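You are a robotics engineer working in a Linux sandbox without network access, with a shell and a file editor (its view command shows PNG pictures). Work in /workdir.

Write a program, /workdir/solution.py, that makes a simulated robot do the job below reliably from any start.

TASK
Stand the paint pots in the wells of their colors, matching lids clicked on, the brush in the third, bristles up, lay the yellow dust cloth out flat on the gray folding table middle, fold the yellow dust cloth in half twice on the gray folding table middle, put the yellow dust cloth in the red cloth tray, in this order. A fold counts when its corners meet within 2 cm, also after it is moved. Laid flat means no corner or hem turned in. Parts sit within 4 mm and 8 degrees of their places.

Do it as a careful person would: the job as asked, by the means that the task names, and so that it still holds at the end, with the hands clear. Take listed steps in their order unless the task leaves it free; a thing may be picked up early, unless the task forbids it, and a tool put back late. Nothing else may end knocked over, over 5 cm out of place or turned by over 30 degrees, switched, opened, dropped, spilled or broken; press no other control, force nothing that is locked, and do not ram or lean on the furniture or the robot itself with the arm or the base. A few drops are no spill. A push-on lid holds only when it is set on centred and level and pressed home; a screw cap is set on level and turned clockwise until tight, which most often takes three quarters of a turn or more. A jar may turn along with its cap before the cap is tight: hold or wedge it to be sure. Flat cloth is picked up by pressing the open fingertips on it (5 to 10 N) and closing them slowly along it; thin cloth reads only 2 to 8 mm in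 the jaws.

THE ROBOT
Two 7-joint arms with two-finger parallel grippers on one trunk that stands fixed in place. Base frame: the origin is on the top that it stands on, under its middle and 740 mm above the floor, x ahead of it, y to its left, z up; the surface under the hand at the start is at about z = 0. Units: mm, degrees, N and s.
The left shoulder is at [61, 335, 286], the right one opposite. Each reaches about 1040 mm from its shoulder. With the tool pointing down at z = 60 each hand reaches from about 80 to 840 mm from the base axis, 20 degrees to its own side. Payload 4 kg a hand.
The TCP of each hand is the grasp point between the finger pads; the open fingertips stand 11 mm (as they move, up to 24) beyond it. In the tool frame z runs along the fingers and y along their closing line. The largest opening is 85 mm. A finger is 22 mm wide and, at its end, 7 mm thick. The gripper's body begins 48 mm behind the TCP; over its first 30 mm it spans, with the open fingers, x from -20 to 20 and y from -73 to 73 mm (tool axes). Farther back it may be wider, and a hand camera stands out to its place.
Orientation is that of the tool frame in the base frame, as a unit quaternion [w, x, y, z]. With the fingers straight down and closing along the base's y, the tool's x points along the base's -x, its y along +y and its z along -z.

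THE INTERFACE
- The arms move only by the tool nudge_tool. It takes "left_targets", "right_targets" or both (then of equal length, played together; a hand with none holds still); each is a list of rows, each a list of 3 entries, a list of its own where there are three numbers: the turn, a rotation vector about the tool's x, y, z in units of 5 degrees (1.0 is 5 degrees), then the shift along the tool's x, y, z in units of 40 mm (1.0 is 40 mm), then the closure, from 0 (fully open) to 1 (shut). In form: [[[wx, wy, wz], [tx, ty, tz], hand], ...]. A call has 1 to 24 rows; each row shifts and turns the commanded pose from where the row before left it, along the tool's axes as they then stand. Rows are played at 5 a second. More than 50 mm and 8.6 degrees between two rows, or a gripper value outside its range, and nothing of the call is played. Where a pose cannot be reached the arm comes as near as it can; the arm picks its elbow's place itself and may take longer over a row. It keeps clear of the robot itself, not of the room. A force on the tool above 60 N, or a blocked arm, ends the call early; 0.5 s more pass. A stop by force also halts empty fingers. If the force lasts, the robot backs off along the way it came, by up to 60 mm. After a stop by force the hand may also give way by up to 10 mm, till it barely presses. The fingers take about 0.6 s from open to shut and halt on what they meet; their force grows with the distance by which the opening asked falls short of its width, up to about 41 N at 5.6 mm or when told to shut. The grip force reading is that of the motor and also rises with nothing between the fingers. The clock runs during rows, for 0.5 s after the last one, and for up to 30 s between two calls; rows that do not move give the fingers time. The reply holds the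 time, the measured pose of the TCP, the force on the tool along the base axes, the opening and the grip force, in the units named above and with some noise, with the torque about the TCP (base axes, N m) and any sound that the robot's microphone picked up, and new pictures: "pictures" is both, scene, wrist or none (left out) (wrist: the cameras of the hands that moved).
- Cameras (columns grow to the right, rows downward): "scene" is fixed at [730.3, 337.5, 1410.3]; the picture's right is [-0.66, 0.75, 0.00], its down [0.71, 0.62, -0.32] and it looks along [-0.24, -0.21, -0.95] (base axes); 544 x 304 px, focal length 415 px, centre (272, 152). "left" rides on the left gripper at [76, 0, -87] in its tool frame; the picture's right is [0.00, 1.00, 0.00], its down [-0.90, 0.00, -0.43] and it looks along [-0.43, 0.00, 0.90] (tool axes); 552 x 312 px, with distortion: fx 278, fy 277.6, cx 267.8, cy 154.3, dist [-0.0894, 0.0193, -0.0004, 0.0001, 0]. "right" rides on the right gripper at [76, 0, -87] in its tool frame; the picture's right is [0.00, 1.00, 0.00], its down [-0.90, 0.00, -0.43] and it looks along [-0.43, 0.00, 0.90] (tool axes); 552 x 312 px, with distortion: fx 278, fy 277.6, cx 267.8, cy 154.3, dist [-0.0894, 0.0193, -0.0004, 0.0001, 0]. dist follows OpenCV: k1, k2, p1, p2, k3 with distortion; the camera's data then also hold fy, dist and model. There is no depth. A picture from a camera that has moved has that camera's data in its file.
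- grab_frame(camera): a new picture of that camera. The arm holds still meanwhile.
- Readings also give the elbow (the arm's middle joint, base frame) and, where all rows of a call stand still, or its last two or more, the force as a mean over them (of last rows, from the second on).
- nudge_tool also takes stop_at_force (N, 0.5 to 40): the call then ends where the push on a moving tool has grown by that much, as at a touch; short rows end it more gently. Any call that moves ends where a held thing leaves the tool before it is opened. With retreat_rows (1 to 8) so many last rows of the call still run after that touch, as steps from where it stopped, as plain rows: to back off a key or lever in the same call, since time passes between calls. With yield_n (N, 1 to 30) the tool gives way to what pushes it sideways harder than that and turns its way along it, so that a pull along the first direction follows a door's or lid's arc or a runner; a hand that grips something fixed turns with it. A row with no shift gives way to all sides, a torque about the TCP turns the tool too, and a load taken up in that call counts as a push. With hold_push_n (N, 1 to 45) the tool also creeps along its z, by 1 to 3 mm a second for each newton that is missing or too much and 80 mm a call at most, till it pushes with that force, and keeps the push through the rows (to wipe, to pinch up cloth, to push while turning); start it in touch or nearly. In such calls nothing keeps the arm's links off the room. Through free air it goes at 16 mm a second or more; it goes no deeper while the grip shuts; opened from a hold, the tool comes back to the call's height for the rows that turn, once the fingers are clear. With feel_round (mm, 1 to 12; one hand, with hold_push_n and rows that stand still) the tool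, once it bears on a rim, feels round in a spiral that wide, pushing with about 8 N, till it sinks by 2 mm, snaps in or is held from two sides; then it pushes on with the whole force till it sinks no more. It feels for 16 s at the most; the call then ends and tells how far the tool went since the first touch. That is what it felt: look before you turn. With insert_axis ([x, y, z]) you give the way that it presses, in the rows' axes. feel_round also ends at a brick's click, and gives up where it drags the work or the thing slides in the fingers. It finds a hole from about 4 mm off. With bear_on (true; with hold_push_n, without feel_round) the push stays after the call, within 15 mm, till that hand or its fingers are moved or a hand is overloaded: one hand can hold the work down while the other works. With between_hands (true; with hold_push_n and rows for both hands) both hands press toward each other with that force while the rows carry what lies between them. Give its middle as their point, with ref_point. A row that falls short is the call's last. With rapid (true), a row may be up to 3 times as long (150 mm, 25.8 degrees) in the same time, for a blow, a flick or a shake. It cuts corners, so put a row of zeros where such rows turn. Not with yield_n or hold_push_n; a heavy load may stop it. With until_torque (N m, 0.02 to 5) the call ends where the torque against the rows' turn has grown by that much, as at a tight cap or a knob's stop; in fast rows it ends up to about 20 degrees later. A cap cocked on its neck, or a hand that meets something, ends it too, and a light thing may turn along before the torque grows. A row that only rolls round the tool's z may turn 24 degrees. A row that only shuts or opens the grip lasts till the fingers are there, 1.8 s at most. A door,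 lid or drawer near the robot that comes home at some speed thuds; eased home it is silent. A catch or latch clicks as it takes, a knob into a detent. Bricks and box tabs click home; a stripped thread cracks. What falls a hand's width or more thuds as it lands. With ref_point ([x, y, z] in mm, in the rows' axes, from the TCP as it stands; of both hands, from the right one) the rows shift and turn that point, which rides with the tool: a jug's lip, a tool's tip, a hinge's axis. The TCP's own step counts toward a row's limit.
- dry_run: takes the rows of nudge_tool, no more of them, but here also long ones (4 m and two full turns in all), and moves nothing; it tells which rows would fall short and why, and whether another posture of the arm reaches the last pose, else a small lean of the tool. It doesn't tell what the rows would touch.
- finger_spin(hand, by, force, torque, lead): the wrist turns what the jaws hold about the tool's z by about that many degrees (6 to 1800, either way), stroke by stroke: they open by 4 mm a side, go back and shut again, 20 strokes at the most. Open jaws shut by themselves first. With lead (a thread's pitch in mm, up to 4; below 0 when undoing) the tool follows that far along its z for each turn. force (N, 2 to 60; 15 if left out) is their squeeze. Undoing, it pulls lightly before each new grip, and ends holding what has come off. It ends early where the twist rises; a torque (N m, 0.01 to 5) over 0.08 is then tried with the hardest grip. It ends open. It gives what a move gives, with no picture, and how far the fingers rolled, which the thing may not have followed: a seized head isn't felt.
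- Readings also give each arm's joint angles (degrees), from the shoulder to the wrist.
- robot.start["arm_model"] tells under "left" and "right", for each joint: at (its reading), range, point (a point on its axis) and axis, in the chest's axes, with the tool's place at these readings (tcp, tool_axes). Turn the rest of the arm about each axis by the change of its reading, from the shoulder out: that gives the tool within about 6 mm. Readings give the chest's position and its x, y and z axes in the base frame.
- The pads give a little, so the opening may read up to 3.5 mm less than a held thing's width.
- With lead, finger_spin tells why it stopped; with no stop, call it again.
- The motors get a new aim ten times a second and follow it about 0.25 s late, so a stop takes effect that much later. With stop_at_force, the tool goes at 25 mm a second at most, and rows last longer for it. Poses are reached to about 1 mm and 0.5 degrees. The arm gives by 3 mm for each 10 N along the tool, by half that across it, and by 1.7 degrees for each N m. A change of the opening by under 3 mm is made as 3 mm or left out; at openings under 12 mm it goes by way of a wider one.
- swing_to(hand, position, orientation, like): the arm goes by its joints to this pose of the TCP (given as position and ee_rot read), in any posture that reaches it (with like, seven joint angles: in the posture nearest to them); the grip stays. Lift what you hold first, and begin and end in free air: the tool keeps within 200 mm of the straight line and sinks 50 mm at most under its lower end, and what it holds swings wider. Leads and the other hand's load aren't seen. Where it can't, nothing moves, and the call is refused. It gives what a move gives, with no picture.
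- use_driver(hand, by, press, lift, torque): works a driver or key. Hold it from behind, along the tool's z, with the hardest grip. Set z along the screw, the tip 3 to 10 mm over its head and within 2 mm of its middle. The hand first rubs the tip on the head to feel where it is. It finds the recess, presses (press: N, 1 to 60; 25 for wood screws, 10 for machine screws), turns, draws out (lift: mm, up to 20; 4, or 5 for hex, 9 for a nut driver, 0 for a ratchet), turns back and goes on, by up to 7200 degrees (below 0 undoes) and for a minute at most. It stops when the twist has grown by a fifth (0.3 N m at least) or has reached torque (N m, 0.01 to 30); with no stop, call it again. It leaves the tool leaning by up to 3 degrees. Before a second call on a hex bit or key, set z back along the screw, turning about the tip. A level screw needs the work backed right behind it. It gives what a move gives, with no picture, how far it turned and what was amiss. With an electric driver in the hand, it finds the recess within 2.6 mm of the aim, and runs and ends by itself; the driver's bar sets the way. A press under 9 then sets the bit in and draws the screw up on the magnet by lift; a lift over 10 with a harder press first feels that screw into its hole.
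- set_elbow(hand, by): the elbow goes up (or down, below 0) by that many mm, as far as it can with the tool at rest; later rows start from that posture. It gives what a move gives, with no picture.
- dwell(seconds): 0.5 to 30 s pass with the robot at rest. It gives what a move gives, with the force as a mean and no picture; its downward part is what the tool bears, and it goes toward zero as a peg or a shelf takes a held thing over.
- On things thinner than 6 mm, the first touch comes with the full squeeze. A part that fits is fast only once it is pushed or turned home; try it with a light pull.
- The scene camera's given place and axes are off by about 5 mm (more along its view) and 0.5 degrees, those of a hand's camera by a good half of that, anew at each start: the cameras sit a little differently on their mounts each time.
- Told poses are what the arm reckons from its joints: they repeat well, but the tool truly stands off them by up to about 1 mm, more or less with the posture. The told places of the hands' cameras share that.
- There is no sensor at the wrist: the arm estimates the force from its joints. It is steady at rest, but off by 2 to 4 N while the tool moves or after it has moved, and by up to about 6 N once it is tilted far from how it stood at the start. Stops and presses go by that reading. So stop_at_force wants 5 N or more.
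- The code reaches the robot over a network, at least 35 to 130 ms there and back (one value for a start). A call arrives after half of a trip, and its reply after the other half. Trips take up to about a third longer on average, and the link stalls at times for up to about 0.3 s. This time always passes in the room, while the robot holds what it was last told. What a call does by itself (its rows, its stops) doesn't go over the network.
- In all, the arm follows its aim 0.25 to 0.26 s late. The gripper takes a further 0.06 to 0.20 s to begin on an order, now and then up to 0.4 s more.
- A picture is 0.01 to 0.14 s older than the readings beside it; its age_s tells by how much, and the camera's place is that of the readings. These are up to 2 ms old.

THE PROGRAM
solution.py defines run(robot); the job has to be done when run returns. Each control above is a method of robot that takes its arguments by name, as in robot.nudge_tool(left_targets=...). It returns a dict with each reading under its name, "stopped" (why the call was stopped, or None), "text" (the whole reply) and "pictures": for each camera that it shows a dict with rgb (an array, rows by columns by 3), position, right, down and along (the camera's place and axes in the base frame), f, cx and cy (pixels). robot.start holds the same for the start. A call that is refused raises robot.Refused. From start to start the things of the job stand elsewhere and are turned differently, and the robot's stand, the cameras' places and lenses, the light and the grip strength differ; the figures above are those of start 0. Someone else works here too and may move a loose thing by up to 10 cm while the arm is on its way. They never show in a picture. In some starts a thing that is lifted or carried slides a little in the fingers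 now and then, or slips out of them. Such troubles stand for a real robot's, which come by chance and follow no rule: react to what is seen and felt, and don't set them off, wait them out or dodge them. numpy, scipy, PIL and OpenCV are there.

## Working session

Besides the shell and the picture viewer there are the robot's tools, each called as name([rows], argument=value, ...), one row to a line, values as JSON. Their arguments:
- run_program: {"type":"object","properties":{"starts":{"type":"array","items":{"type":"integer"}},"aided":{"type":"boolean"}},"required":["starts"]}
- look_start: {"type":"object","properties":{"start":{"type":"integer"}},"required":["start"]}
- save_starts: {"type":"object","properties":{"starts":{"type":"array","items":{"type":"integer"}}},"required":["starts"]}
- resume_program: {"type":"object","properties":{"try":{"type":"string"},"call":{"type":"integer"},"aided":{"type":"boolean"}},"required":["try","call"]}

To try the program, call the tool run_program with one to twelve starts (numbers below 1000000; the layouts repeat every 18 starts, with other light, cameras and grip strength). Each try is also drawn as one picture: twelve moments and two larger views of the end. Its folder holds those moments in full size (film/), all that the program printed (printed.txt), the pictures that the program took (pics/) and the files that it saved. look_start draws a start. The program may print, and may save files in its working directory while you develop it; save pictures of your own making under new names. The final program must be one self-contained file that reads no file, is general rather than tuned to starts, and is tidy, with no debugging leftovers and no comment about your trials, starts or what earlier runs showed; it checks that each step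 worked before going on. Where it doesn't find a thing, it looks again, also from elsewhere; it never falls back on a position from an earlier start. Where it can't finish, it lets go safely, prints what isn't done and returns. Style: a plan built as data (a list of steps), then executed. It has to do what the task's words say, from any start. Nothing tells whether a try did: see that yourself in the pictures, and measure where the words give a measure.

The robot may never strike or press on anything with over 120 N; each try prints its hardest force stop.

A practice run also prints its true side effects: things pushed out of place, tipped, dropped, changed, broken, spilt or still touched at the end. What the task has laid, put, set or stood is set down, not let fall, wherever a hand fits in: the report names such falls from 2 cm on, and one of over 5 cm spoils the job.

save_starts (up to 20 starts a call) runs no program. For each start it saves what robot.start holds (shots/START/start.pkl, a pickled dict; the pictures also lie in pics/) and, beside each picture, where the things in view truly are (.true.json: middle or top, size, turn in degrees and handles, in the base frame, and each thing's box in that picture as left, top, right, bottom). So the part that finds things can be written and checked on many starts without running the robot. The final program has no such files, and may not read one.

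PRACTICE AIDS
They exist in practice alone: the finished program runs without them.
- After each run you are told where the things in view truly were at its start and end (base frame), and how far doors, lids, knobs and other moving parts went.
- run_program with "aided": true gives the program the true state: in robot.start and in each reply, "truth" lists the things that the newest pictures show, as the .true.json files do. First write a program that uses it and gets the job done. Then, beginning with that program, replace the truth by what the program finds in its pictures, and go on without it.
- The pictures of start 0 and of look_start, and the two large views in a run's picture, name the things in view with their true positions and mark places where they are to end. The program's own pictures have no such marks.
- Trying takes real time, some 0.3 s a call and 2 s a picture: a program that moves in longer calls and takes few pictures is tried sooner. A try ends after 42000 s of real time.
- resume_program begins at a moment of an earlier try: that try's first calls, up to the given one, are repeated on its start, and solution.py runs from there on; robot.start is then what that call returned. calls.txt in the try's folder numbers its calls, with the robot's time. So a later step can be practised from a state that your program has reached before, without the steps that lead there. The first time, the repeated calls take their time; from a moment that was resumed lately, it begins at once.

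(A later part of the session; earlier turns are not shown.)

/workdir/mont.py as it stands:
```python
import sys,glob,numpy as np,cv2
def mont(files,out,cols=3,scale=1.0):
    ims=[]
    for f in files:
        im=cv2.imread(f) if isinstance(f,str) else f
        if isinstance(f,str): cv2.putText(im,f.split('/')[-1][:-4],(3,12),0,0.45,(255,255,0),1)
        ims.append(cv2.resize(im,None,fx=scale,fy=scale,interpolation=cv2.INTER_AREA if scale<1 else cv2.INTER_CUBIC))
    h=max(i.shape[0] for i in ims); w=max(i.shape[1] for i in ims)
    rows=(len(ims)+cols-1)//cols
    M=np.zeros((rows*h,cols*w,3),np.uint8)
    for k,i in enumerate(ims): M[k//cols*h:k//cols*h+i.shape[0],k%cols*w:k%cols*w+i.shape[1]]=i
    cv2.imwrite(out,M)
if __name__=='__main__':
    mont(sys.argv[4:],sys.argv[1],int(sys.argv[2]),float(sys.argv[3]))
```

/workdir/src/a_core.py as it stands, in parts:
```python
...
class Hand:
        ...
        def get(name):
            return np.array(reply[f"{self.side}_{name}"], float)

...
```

```bash
cd /workdir && for s in 156 174 192 210; do echo == $s; grep -E "VARIANT|CLOTH fold|GRIP|PLAN fold2|CLOTH tray" runs/010_start$s/log.txt | awk '!seen[$0]++' | cut -c1-220; done; cat show.py close.py
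```

```text
== 156
VARIANT A C 2
GRIP drape1 [2.4, 2.8]
GRIP fold1 [2.8, 2.4]
CLOTH fold1 [[390, 152, 5], [115, 153, 6], [112, 151, 5], [386, 148, 3]] open 0.52 top 13.0
PLAN fold2 2.5 cpu 0 [[372.0, 182.0], [372.0, 18.0], [248.0, 18.0], [248.0, 182.0]] out 0.0 {'right': [250.0, -0.0, 24.0, -90.0, -0.0, 0.0, 56.0], 'left': [251.0, 137.0, 24.0, 90.0, 0.0, 0.0, 56.0]}
CLOTH fold2a [[390, 152, 5], [115, 153, 6], [112, 151, 5], [386, 148, 3]] open 0.52 top 10.0
CLOTH fold2b [[370, 156, 5], [134, 152, 6], [130, 153, 5], [366, 152, 3]] open 0.45 top 23.0
CLOTH fold2c [[366, 157, 5], [138, 153, 6], [134, 153, 5], [362, 153, 3]] open 0.43 top 42.0
GRIP fold2 [4.9, 5.6]
CLOTH fold2h [[249, 187, 1], [237, 178, 7], [233, 182, 6], [238, 179, 1]] open 0.25 top 35.0
CLOTH fold2 [[249, 187, 1], [236, 177, 8], [233, 182, 6], [238, 179, 1]] open 0.26 top 18.0
CLOTH traya [[249, 187, 1], [236, 177, 8], [233, 182, 6], [238, 179, 1]] open 0.26 top 18.0
CLOTH trayb [[262, 176, 2], [251, 165, 37], [249, 163, 28], [254, 166, 3]] open 0.25 top 37.0
CLOTH trayc [[260, 175, 24], [247, 166, 58], [247, 164, 49], [253, 165, 24]] open 0.24 top 58.0
GRIP tray [4.5]
CLOTH trayh [[504, 20, 7], [621, 13, 56], [622, 12, 48], [628, 10, 24]] open 0.25 top 56.0
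CLOTH tray [[504, 20, 7], [633, 39, 32], [631, 41, 31], [633, 24, 5]] open 0.26 top 40.0
== 174
VARIANT B D 2
GRIP drape1 [2.5, 1.9]
GRIP fold1 [2.5, 2.5]
CLOTH fold1 [[225, 255, 6], [157, -10, 4], [158, -14, 3], [230, 252, 3]] open 0.51 top 13.0
PLAN fold2 1.0 cpu 0 [[366.0, 58.0], [208.0, 15.0], [174.0, 142.0], [332.0, 185.0]] out 0.0 {'left': [339.0, 82.0, 26.0, -15.0, 0.0, -0.0, 40.0], 'right': [206.0, 117.0, 28.0, 165.0, 10.0, -3.0, 40.0]}
CLOTH fold2a [[226, 255, 6], [157, -10, 4], [158, -14, 3], [230, 252, 3]] open 0.52 top 11.0
CLOTH fold2b [[217, 231, 5], [161, 19, 3], [157, 22, 2], [230, 240, 3]] open 0.44 top 22.0
CLOTH fold2c [[211, 228, 5], [160, 14, 4], [156, 15, 3], [222, 236, 3]] open 0.44 top 41.0
GRIP fold2 [5.3, 3.7]
CLOTH fold2h [[163, 139, 10], [170, 130, 1], [167, 141, 2], [168, 147, 8]] open 0.26 top 32.0
CLOTH fold2 [[163, 138, 9], [170, 130, 1], [167, 141, 2], [168, 147, 7]] open 0.27 top 19.0
CLOTH traya [[163, 138, 11], [170, 130, 1], [167, 141, 2], [168, 147, 9]] open 0.27 top 19.0
CLOTH trayb [[211, 116, 20], [207, 111, 3], [213, 119, 6], [215, 124, 16]] open 0.24 top 34.0
CLOTH trayc [[211, 112, 39], [208, 106, 22], [213, 115, 25], [216, 120, 35]] open 0.24 top 52.0
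GRIP tray [4.3]
CLOTH trayh [[516, -28, 41], [513, -34, 24], [518, -26, 27], [520, -20, 37]] open 0.23 top 54.0
CLOTH tray [[476, -7, 10], [503, -26, 5], [485, -1, 5], [487, 1, 15]] open 0.26 top 27.0
== 192
VARIANT C A 2
GRIP drape1 [2.0, 2.4]
GRIP fold1 [2.4, 2.4]
CLOTH fold1 [[390, 153, 6], [115, 152, 7], [111, 150, 6], [386, 148, 3]] open 0.52 top 13.0
PLAN fold2 1.9 cpu 0 [[371.0, 182.0], [371.0, 18.0], [249.0, 18.0], [249.0, 182.0]] out 0.0 {'right': [250.0, -10.0, 26.0, -90.0, -0.0, 0.0, 40.0], 'left': [250.0, 146.0, 26.0, 90.0, 0.0, 0.0, 40.0]}
CLOTH fold2a [[390, 153, 6], [115, 152, 7], [111, 150, 6], [386, 148, 3]] open 0.53 top 10.0
CLOTH fold2b [[371, 154, 7], [133, 149, 6], [120, 146, 6], [378, 146, 5]] open 0.47 top 23.0
CLOTH fold2c [[365, 156, 7], [135, 147, 7], [122, 143, 6], [377, 145, 5]] open 0.46 top 43.0
GRIP fold2 [4.8, 2.4]
CLOTH fold2h [[251, 182, 1], [249, 179, 2], [196, 57, 6], [304, 62, 2]] open 0.29 top 37.0
CLOTH fold2 [[251, 182, 1], [249, 179, 2], [195, 58, 6], [304, 62, 2]] open 0.3 top 37.0
CLOTH traya [[251, 183, 1], [249, 179, 2], [194, 59, 5], [303, 62, 1]] open 0.3 top 37.0
CLOTH trayb [[236, 203, 2], [233, 186, 3], [172, 83, 5], [283, 81, 2]] open 0.31 top 37.0
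CLOTH trayc [[236, 203, 2], [230, 182, 13], [173, 83, 6], [283, 81, 2]] open 0.3 top 37.0
GRIP tray [2.0]
CLOTH trayh [[449, -4, 35], [668, -10, 5], [389, -80, 12], [495, -133, 8]] open 0.36 top 54.0
CLOTH tray [[449, -4, 34], [670, -12, 5], [389, -79, 12], [495, -133, 8]] open 0.36 top 45.0
== 210
VARIANT D B 2
GRIP drape1 [2.9, 2.4]
GRIP fold1 [2.4, 2.4]
CLOTH fold1 [[226, 227, 4], [156, -38, 4], [157, -42, 3], [231, 223, 2]] open 0.51 top 15.0
PLAN fold2 1.2 cpu 0 [[365.0, 58.0], [209.0, 16.0], [175.0, 142.0], [331.0, 184.0]] out 0.0 {'left': [337.0, 53.0, 26.0, -15.0, 0.0, -0.0, 40.0], 'right': [206.0, 89.0, 28.0, 165.0, 10.0, -3.0, 40.0]}
CLOTH fold2a [[227, 227, 5], [156, -37, 4], [157, -42, 3], [232, 223, 2]] open 0.52 top 10.0
CLOTH fold2b [[215, 203, 5], [157, -3, 4], [152, 0, 3], [228, 210, 3]] open 0.44 top 27.0
CLOTH fold2c [[213, 199, 5], [160, -13, 4], [155, -12, 3], [225, 206, 3]] open 0.44 top 44.0
CLOTH fold2c [[213, 199, 5], [160, -13, 4], [155, -12, 3], [224, 205, 3]] open 0.44 top 44.0
GRIP fold2 [5.5, 4.0]
CLOTH fold2h [[165, 140, 9], [173, 130, 1], [171, 143, 2], [175, 151, 5]] open 0.26 top 32.0
CLOTH fold2 [[165, 140, 9], [173, 131, 1], [170, 144, 2], [175, 151, 5]] open 0.27 top 21.0
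CLOTH traya [[165, 140, 9], [173, 131, 1], [170, 144, 2], [175, 151, 5]] open 0.27 top 21.0
CLOTH trayb [[205, 106, 29], [210, 107, 2], [216, 117, 5], [220, 126, 7]] open 0.24 top 29.0
CLOTH trayc [[205, 104, 51], [210, 105, 23], [216, 116, 26], [220, 125, 29]] open 0.24 top 51.0
GRIP tray [4.3]
CLOTH trayh [[510, -40, 50], [511, -37, 22], [517, -26, 25], [522, -18, 27]] open 0.24 top 50.0
CLOTH tray [[475, -18, 14], [493, -30, 5], [480, -6, 5], [486, 1, 5]] open 0.27 top 25.0
import sys,glob,pickle,numpy as np,cv2
from mont import mont
def project(pic,P):
    R=np.array([pic['right'],pic['down'],pic['along']]); c=(np.asarray(P,float)-pic['position'])@R.T
    x=c[...,:2]/c[...,2:]
    if 'dist' in pic:
        k=pic['dist']; r2=(x**2).sum(-1,keepdims=True); x=x*(1+k[0]*r2+k[1]*r2**2)
    return x*[pic['f'],pic.get('fy',pic['f'])]+[pic['cx'],pic['cy']]
def cloth_view(sh,label,half=220,res=1.25,centre=None):
    c=sh['truth'].get('yellow dust cloth')
    if centre is None: centre=c['centre'] if c else (220,60)
    g=np.arange(-half,half,res); X,Y=np.meshgrid(centre[0]-g,centre[1]-g,indexing='ij')
    uv=project(sh['pic'],np.dstack([X,Y,0*X])).astype('f4')
    im=cv2.remap(sh['pic']['rgb'][...,::-1].copy(),uv[...,0],uv[...,1],cv2.INTER_CUBIC)
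    im=np.clip(im*1.4,0,255).astype('u1')
    if c:
        o=sh['pic']['position']
        for k,p in enumerate(c['own_corners']):
            p=np.array(p); p=o+(p-o)*o[2]/(o[2]-p[2])
            q=(int((centre[1]-p[1]+half)/res),int((centre[0]-p[0]+half)/res)); cv2.circle(im,q,2,(255,0,0),-1); cv2.putText(im,str(k),(q[0]+4,q[1]),0,.4,(255,255,255),1)
        label+=f" {c['lies_open']} top{c['top_z']:.0f}"
    cv2.putText(im,label,(3,12),0,.45,(255,255,0),1)
    return im
if __name__=='__main__':
    run,tags,half,res,cols=sys.argv[1],sys.argv[2].split(','),float(sys.argv[3]),float(sys.argv[4]),int(sys.argv[5])
    only=sys.argv[6:] 
    ims=[]
    for d in sorted(glob.glob(f'runs/{run}_start*'),key=lambda s:int(s.split('start')[1].split('_')[0])):
        if only and d.split('start')[1] not in only: continue
        import os
        if not os.path.exists(d+'/shots.pkl'): continue
        for sh in pickle.load(open(d+'/shots.pkl','rb')):
            if sh['tag'] in tags and sh['camera']!='scene': ims.append(cloth_view(sh,d.split('start')[1]+' '+sh['tag'],half,res))
    mont(ims,'v/a.png',cols)
import sys,pickle,numpy as np,cv2
from mont import mont
run,tags,starts=sys.argv[1],sys.argv[2].split(','),sys.argv[3:]
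ims=[]
for s in starts:
    S=pickle.load(open(f'runs/{run}_start{s}/shots.pkl','rb'))
    for t in tags:
        t,_,k=t.partition(':'); L=[sh for sh in S if sh['tag']==t]
        if len(L)<=int(k or 0): ims.append(np.zeros((9,9,3),'u1')); continue
        sh=L[int(k or 0)]; im=sh['pic']['rgb'][110:260,168:368,::-1]
        im=cv2.resize(np.clip(im*1.3,0,255).astype('u1'),None,fx=1.6,fy=1.6,interpolation=cv2.INTER_CUBIC)
        cv2.putText(im,f"{s} {t} {sh['camera'][0]} {sh['opening'].get(sh['camera'],0)}",(3,12),0,.45,(255,0,0),1); ims.append(im)
mont(ims,'v/a.png',6)
```

```bash
cd /workdir && cat > raw.py <<'E'
import sys,pickle,numpy as np,cv2
from mont import mont
run,tags,cols,scale,starts=sys.argv[1],sys.argv[2].split(','),int(sys.argv[3]),float(sys.argv[4]),sys.argv[5:]
ims=[]
import glob
if not starts: starts=sorted([d.split('start')[1] for d in glob.glob(f'runs/{run}_start*')],key=lambda s:int(s.split('_')[0]))
for s in starts:
    S=pickle.load(open(f'runs/{run}_start{s}/shots.pkl','rb'))
    for t in tags:
        t,_,k=t.partition(':'); L=[sh for sh in S if sh['tag']==t]
        if len(L)<=int(k or 0): ims.append(np.zeros((9,9,3),'u1')); continue
        sh=L[int(k or 0)]; im=sh['pic']['rgb'][...,::-1]
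        im=cv2.resize(np.clip(im*1.3,0,255).astype('u1'),None,fx=scale,fy=scale,interpolation=cv2.INTER_CUBIC if scale>1 else cv2.INTER_AREA)
        cv2.putText(im,f"{s} {t} {sh['camera'][0]} {sh['opening'].get(sh['camera'],0)}",(3,12),0,.45,(255,0,0),1); ims.append(im)
mont(ims,'v/a.png',cols)
E
python3 raw.py 010 fold2a:0,fold2b:0,fold2c:0,fold2a:1,fold2b:1,fold2c:1 3 1 156 210; grep -A22 "PLAN fold2" runs/010_start210/log.txt | cut -c1-170
```

```text
PLAN fold2 1.2 cpu 0 [[365.0, 58.0], [209.0, 16.0], [175.0, 142.0], [331.0, 184.0]] out 0.0 {'left': [337.0, 53.0, 26.0, -15.0, 0.0, -0.0, 40.0], 'right': [206.0, 89.0, 2
[79.6] rows 22 real 29  
     l 336.6 53.2 156.0 -15.6 -0.2 0.1 40.0 | err -0.4 -0.0 -0.3 -0.4 | F -0.2 0.1 -0.1 | q 36 23 -12 109 6 49 -35
     r 205.0 90.0 158.6 164.9 9.5 -2.5 39.6 | err -1.1 1.2 0.9 0.1 | F 0.6 -1.6 -0.8 | q 60 31 -26 100 27 57 66
[80.8] ELBOW from [ 60.  31. -26. 100.  27.  57.  66.]
     r 205.1 89.3 158.6 164.9 9.5 -2.5 39.6 | err 0.1 -0.7 0.0 0.0 | F -0.7 -2.3 -1.1 | q 67 29 -15 100 21 55 72
[82.5] rows 5 real 17  
     l 335.9 53.2 27.1 -15.6 -0.3 0.2 40.0 | err -1.1 -0.0 -0.2 -0.4 | F -0.3 1.1 -0.1 | q 39 38 -8 116 10 27 -39
     r 205.9 88.0 28.5 164.9 9.5 -2.6 39.1 | err -0.2 -0.8 -0.2 0.1 | F -0.2 -1.8 -1.0 | q 72 42 -8 107 27 35 64
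[83.8] rows 4 real 28 {'hold_push_n': 4} 
     l 335.8 53.3 24.6 -15.6 -0.3 0.2 40.4 | err -1.2 0.1 -2.7 -0.4 | F -1.2 1.2 4.6 | q 39 38 -8 117 11 26 -39
     r 207.2 88.6 26.4 164.9 9.5 -2.5 39.6 | err 1.1 -0.2 -2.3 0.1 | F -1.9 -1.0 4.6 | q 72 42 -8 107 27 35 64
CLOTH fold2a [[227, 227, 5], [156, -37, 4], [157, -42, 3], [232, 223, 2]] open 0.52 top 10.0
CLOTH fold2a [[227, 227, 5], [156, -37, 4], [157, -42, 3], [232, 223, 2]] open 0.52 top 10.0
[90.9] rows 3 real 156 {'hold_push_n': 4} 
     l 335.8 53.1 26.2 -15.6 -0.4 0.2 5.5 | err 0.0 -0.2 3.0 -0.0 | F -1.1 1.1 4.8 | q 39 38 -8 116 10 27 -39
     r 207.7 88.7 28.4 165.1 9.9 -2.3 10.3 | err 0.3 0.2 3.4 0.2 | F -0.2 0.3 5.0 | q 72 42 -8 107 28 35 64
CLOTH fold2b [[215, 203, 5], [157, -3, 4], [152, 0, 3], [228, 210, 3]] open 0.44 top 27.0
CLOTH fold2b [[215, 203, 5], [157, -3, 4], [152, 0, 3], [228, 210, 3]] open 0.44 top 27.0
[92.3] rows 3 real 22  
     l 336.2 53.4 49.6 -15.6 -0.4 0.2 5.5 | err 0.4 0.3 -0.2 0.0 | F 0.1 -0.2 -2.0 | q 38 35 -9 116 10 30 -38
     r 207.2 88.4 50.4 165.1 9.7 -2.5 4.0 | err -0.8 -0.2 -1.5 0.0 | F -1.4 -0.2 0.1 | q 71 39 -9 106 26 38 65
CLOTH fold2c [[213, 199, 5], [160, -13, 4], [155, -12, 3], [225, 206, 3]] open 0.44 top 44.0
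```

View /workdir/v/a.png

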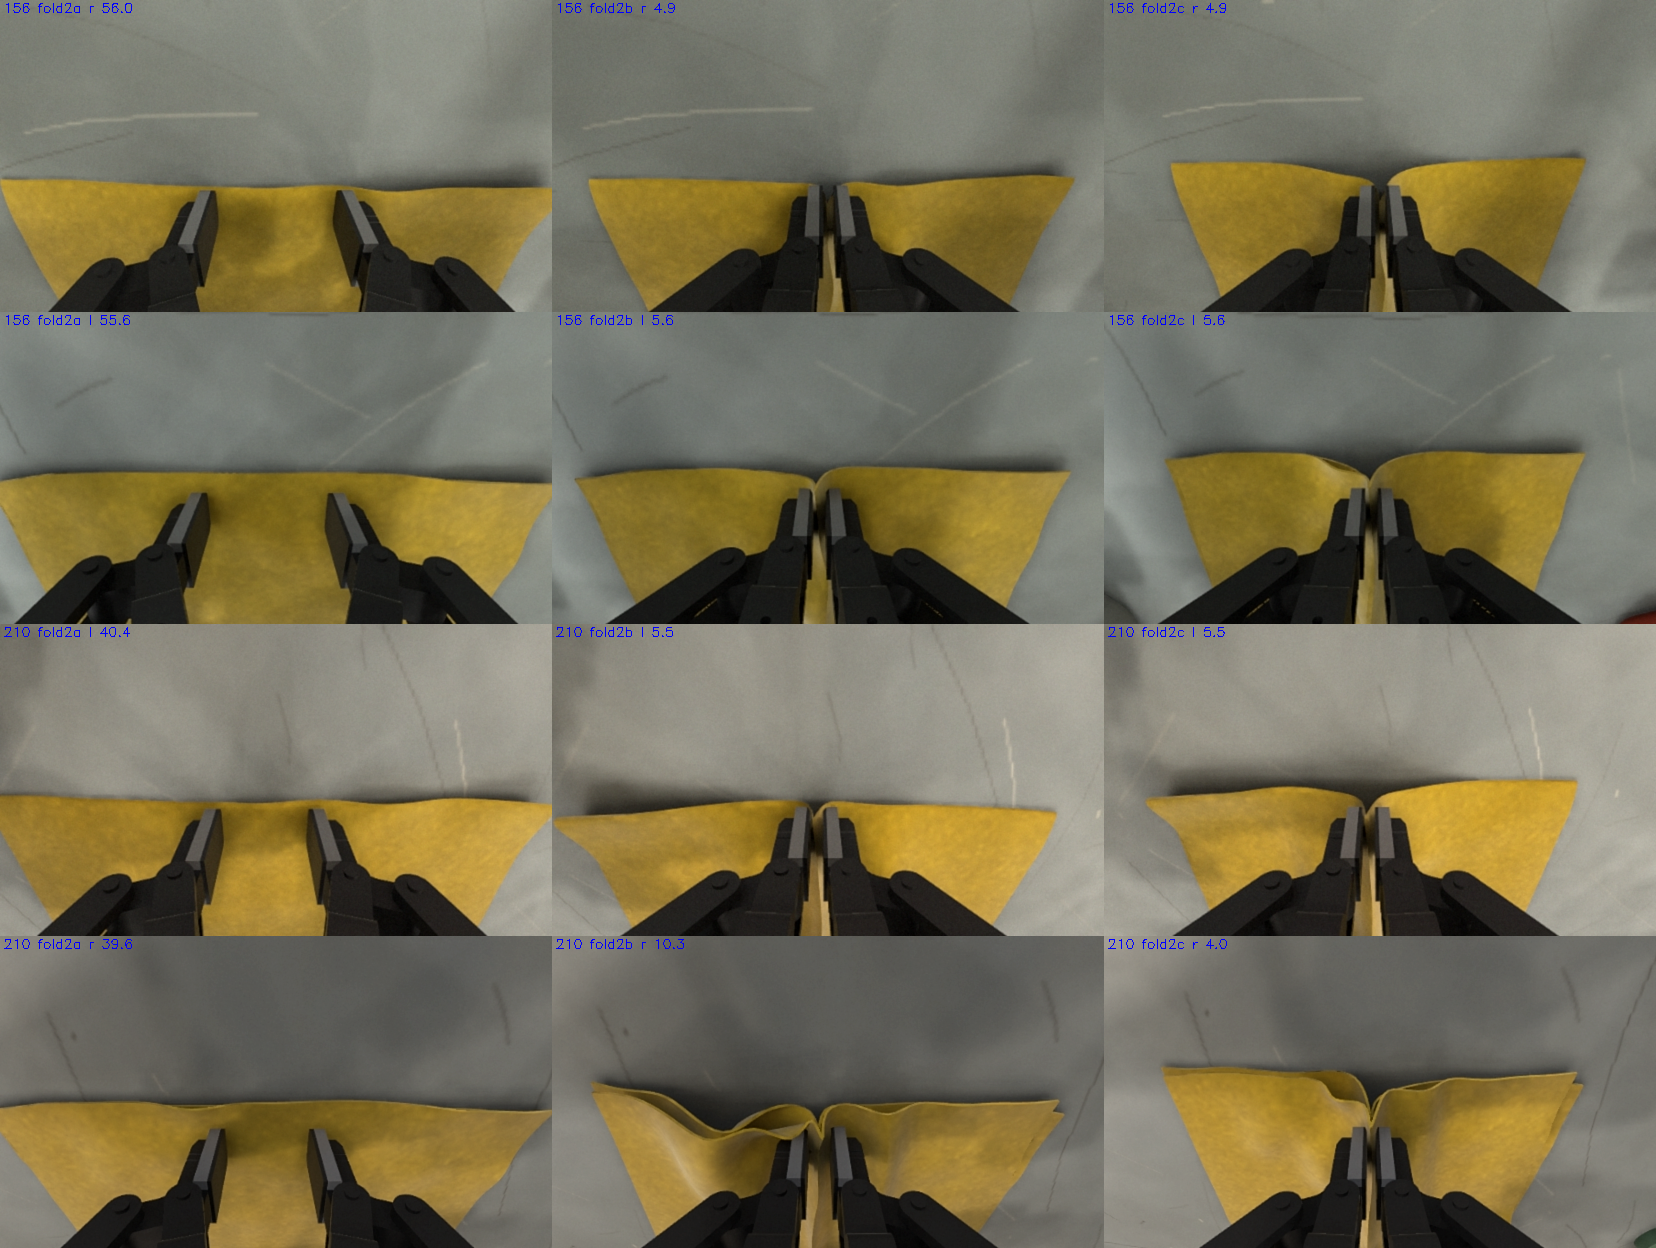

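```bash
cd /workdir && cat fake.py t_fake.py && python3 - <<'E'
import pickle
S=pickle.load(open('runs/010_start156/shots.pkl','rb'))
for sh in S:
    if sh['tag']=='fold2': print(sh['truth'].get('yellow dust cloth')); print(sh['truth'].keys())
print(S[-1]['truth'].get('red cloth tray'))
E
```

```text
"""A kinematic stand-in for the robot, to check plans offline."""
import pickle,numpy as np
from scipy.spatial.transform import Rotation
class Fake:
    class Refused(Exception): pass
    def __init__(s,n,M,truth=None):
        import glob,json
        s.start=pickle.load(open(f'/workdir/shots/{n%18}/start.pkl','rb')); s.M=M
        T={}
        for f in glob.glob(f'/workdir/shots/{n%18}/**/*.true.json',recursive=True):
            d=json.load(open(f)); d=d if isinstance(d,list) else d.get('things',d)
            for t in d: T[t['name']]=t
        s.T=T; s.start['truth']=list(T.values()); s.r=dict(s.start); s.r['text']=''; s.r['stopped']=None; s.r['clock']=0.
        s.h={k:M['Hand'](k,s.start) for k in('left','right')}
        s.st={k:[h.pose[:3].copy(),M['axes_of'](h.pose),h.joints.copy(),85.] for k,h in s.h.items()}
    def out(s):
        for k,(p,R,q,w) in s.st.items():
            t,A,_,_=s.h[k].model.forward(q[None]); x,y,z,ww=Rotation.from_matrix(A[0]).as_quat()
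            s.r.update({k+'_position':t[0],k+'_ee_rot':[ww,x,y,z],k+'_joint angles':np.degrees(q),k+'_gripper_width':max(w,3.)})
        return dict(s.r)
    def nudge_tool(s,left_targets=None,right_targets=None,**o):
        for k,rows in(('left',left_targets),('right',right_targets)):
            if rows is None: continue
            assert 1<=len(rows)<=24
            p,R,q,w=s.st[k]
            for a,t,c in rows:
                assert np.linalg.norm(a)*5<=8.6 and np.linalg.norm(t)*40<=50,(a,t)
                p=p+R@np.array(t)*40; R=R@Rotation.from_rotvec(np.array(a)*5,degrees=True).as_matrix(); w=85*(1-c)
                q=s.h[k].model.follow(q[None],s.M['pose_of'](p,R,0,w)[None],12)[0][0]
            s.st[k]=[p,R,q,w]
        s.r['clock']+=len(left_targets or right_targets)*.2+.6
        return s.out()
    def _up(s,k):
        p,R,q,w=s.st[k]; s.h[k].read(s.out()); s.st[k][2]=s.h[k].model.upright(s.h[k].pose[None])[0]
    def set_elbow(s,hand,by): s._up(hand); s.r['clock']+=2; return s.out()
    def swing_to(s,hand,position,orientation,like):
        w,x,y,z=orientation; s.st[hand][:3]=np.array(position),Rotation.from_quat([x,y,z,w]).as_matrix(),np.radians(like); s.r['clock']+=6; return s.out()
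    def grab_frame(s,camera): return dict(pictures=s.start['pictures'],truth=list(s.T.values()),text='')
import sys,os,numpy as np,time
os.environ['OMP_NUM_THREADS']='1'
from fake import Fake
src=open('solution.py').read(); os.makedirs('/tmp/fk',exist_ok=True); os.chdir('/tmp/fk')
for n in map(int,sys.argv[1:]):
    M={}; exec(src,M); M['START']=n; open('log.txt','w').close()
    r=Fake(n,M); H=M['ClothHandler']; plan=H.plan; last={}
    _log=M['log']
    def log(*a):
        _log(*a)
        if a[0]=='PLAN':
            Q=np.array(a[5]); c=r.T['yellow dust cloth']
            if M['longside'](Q)==0: Q=np.roll(Q,1,0)
            c['corners']=c['own_corners']=np.c_[Q,np.ones(4)].tolist()
            P=np.array(a[5])
            if a[1]=='drape1': c['own_corners']=np.c_[P[[3,2,1,0]],np.ones(4)].tolist()
            if a[1]=='fold1': c['own_corners']=np.c_[P[[3,2,2,3]],np.ones(4)].tolist()
            if a[1]=='fold2': c['own_corners']=np.c_[P[[3,3,3,3]],np.ones(4)].tolist()
    M['log']=log; M['print']=lambda *a,**k:print(*a,**k) if k else None
    M['run'](r)
    L=open('log.txt').read().split('\n'); print('==',n,round(r.r['clock']),'s swings',sum('SWING' in l for l in L))
    for l in L:
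        if 'PLAN' in l: print(l[:260].replace('.0,',',').replace('.0]',']'))
{'name': 'yellow dust cloth', 'centre': [304.0, 106.0, 4.0], 'corners': [[375.0, 21.0, 14.0], [369.0, 187.0, 17.0], [233.0, 182.0, 6.0], [239.0, 15.0, 3.0]], 'top_z': 18.0, 'own_corners': [[249.0, 187.0, 1.0], [236.0, 177.0, 8.0], [233.0, 182.0, 6.0], [238.0, 179.0, 1.0]], 'lies_open': 0.26}
dict_keys(['cream paint pot', 'green paint pot', 'stubby touch-up brush', 'cream pot lid', 'green pot lid', 'yellow dust cloth', 'gray folding table middle', 'red cloth tray inside', 'shop rag', 'glue gun trigger', 'hot glue gun', 'red cloth tray'])
{'name': 'red cloth tray', 'centre': [587.0, -51.0, 15.0], 'size': [225.0, 195.0, 30.0], 'yaw': -162.0, 'tilt': 0, 'foot_top_z': [0.0, 30.0]}
```

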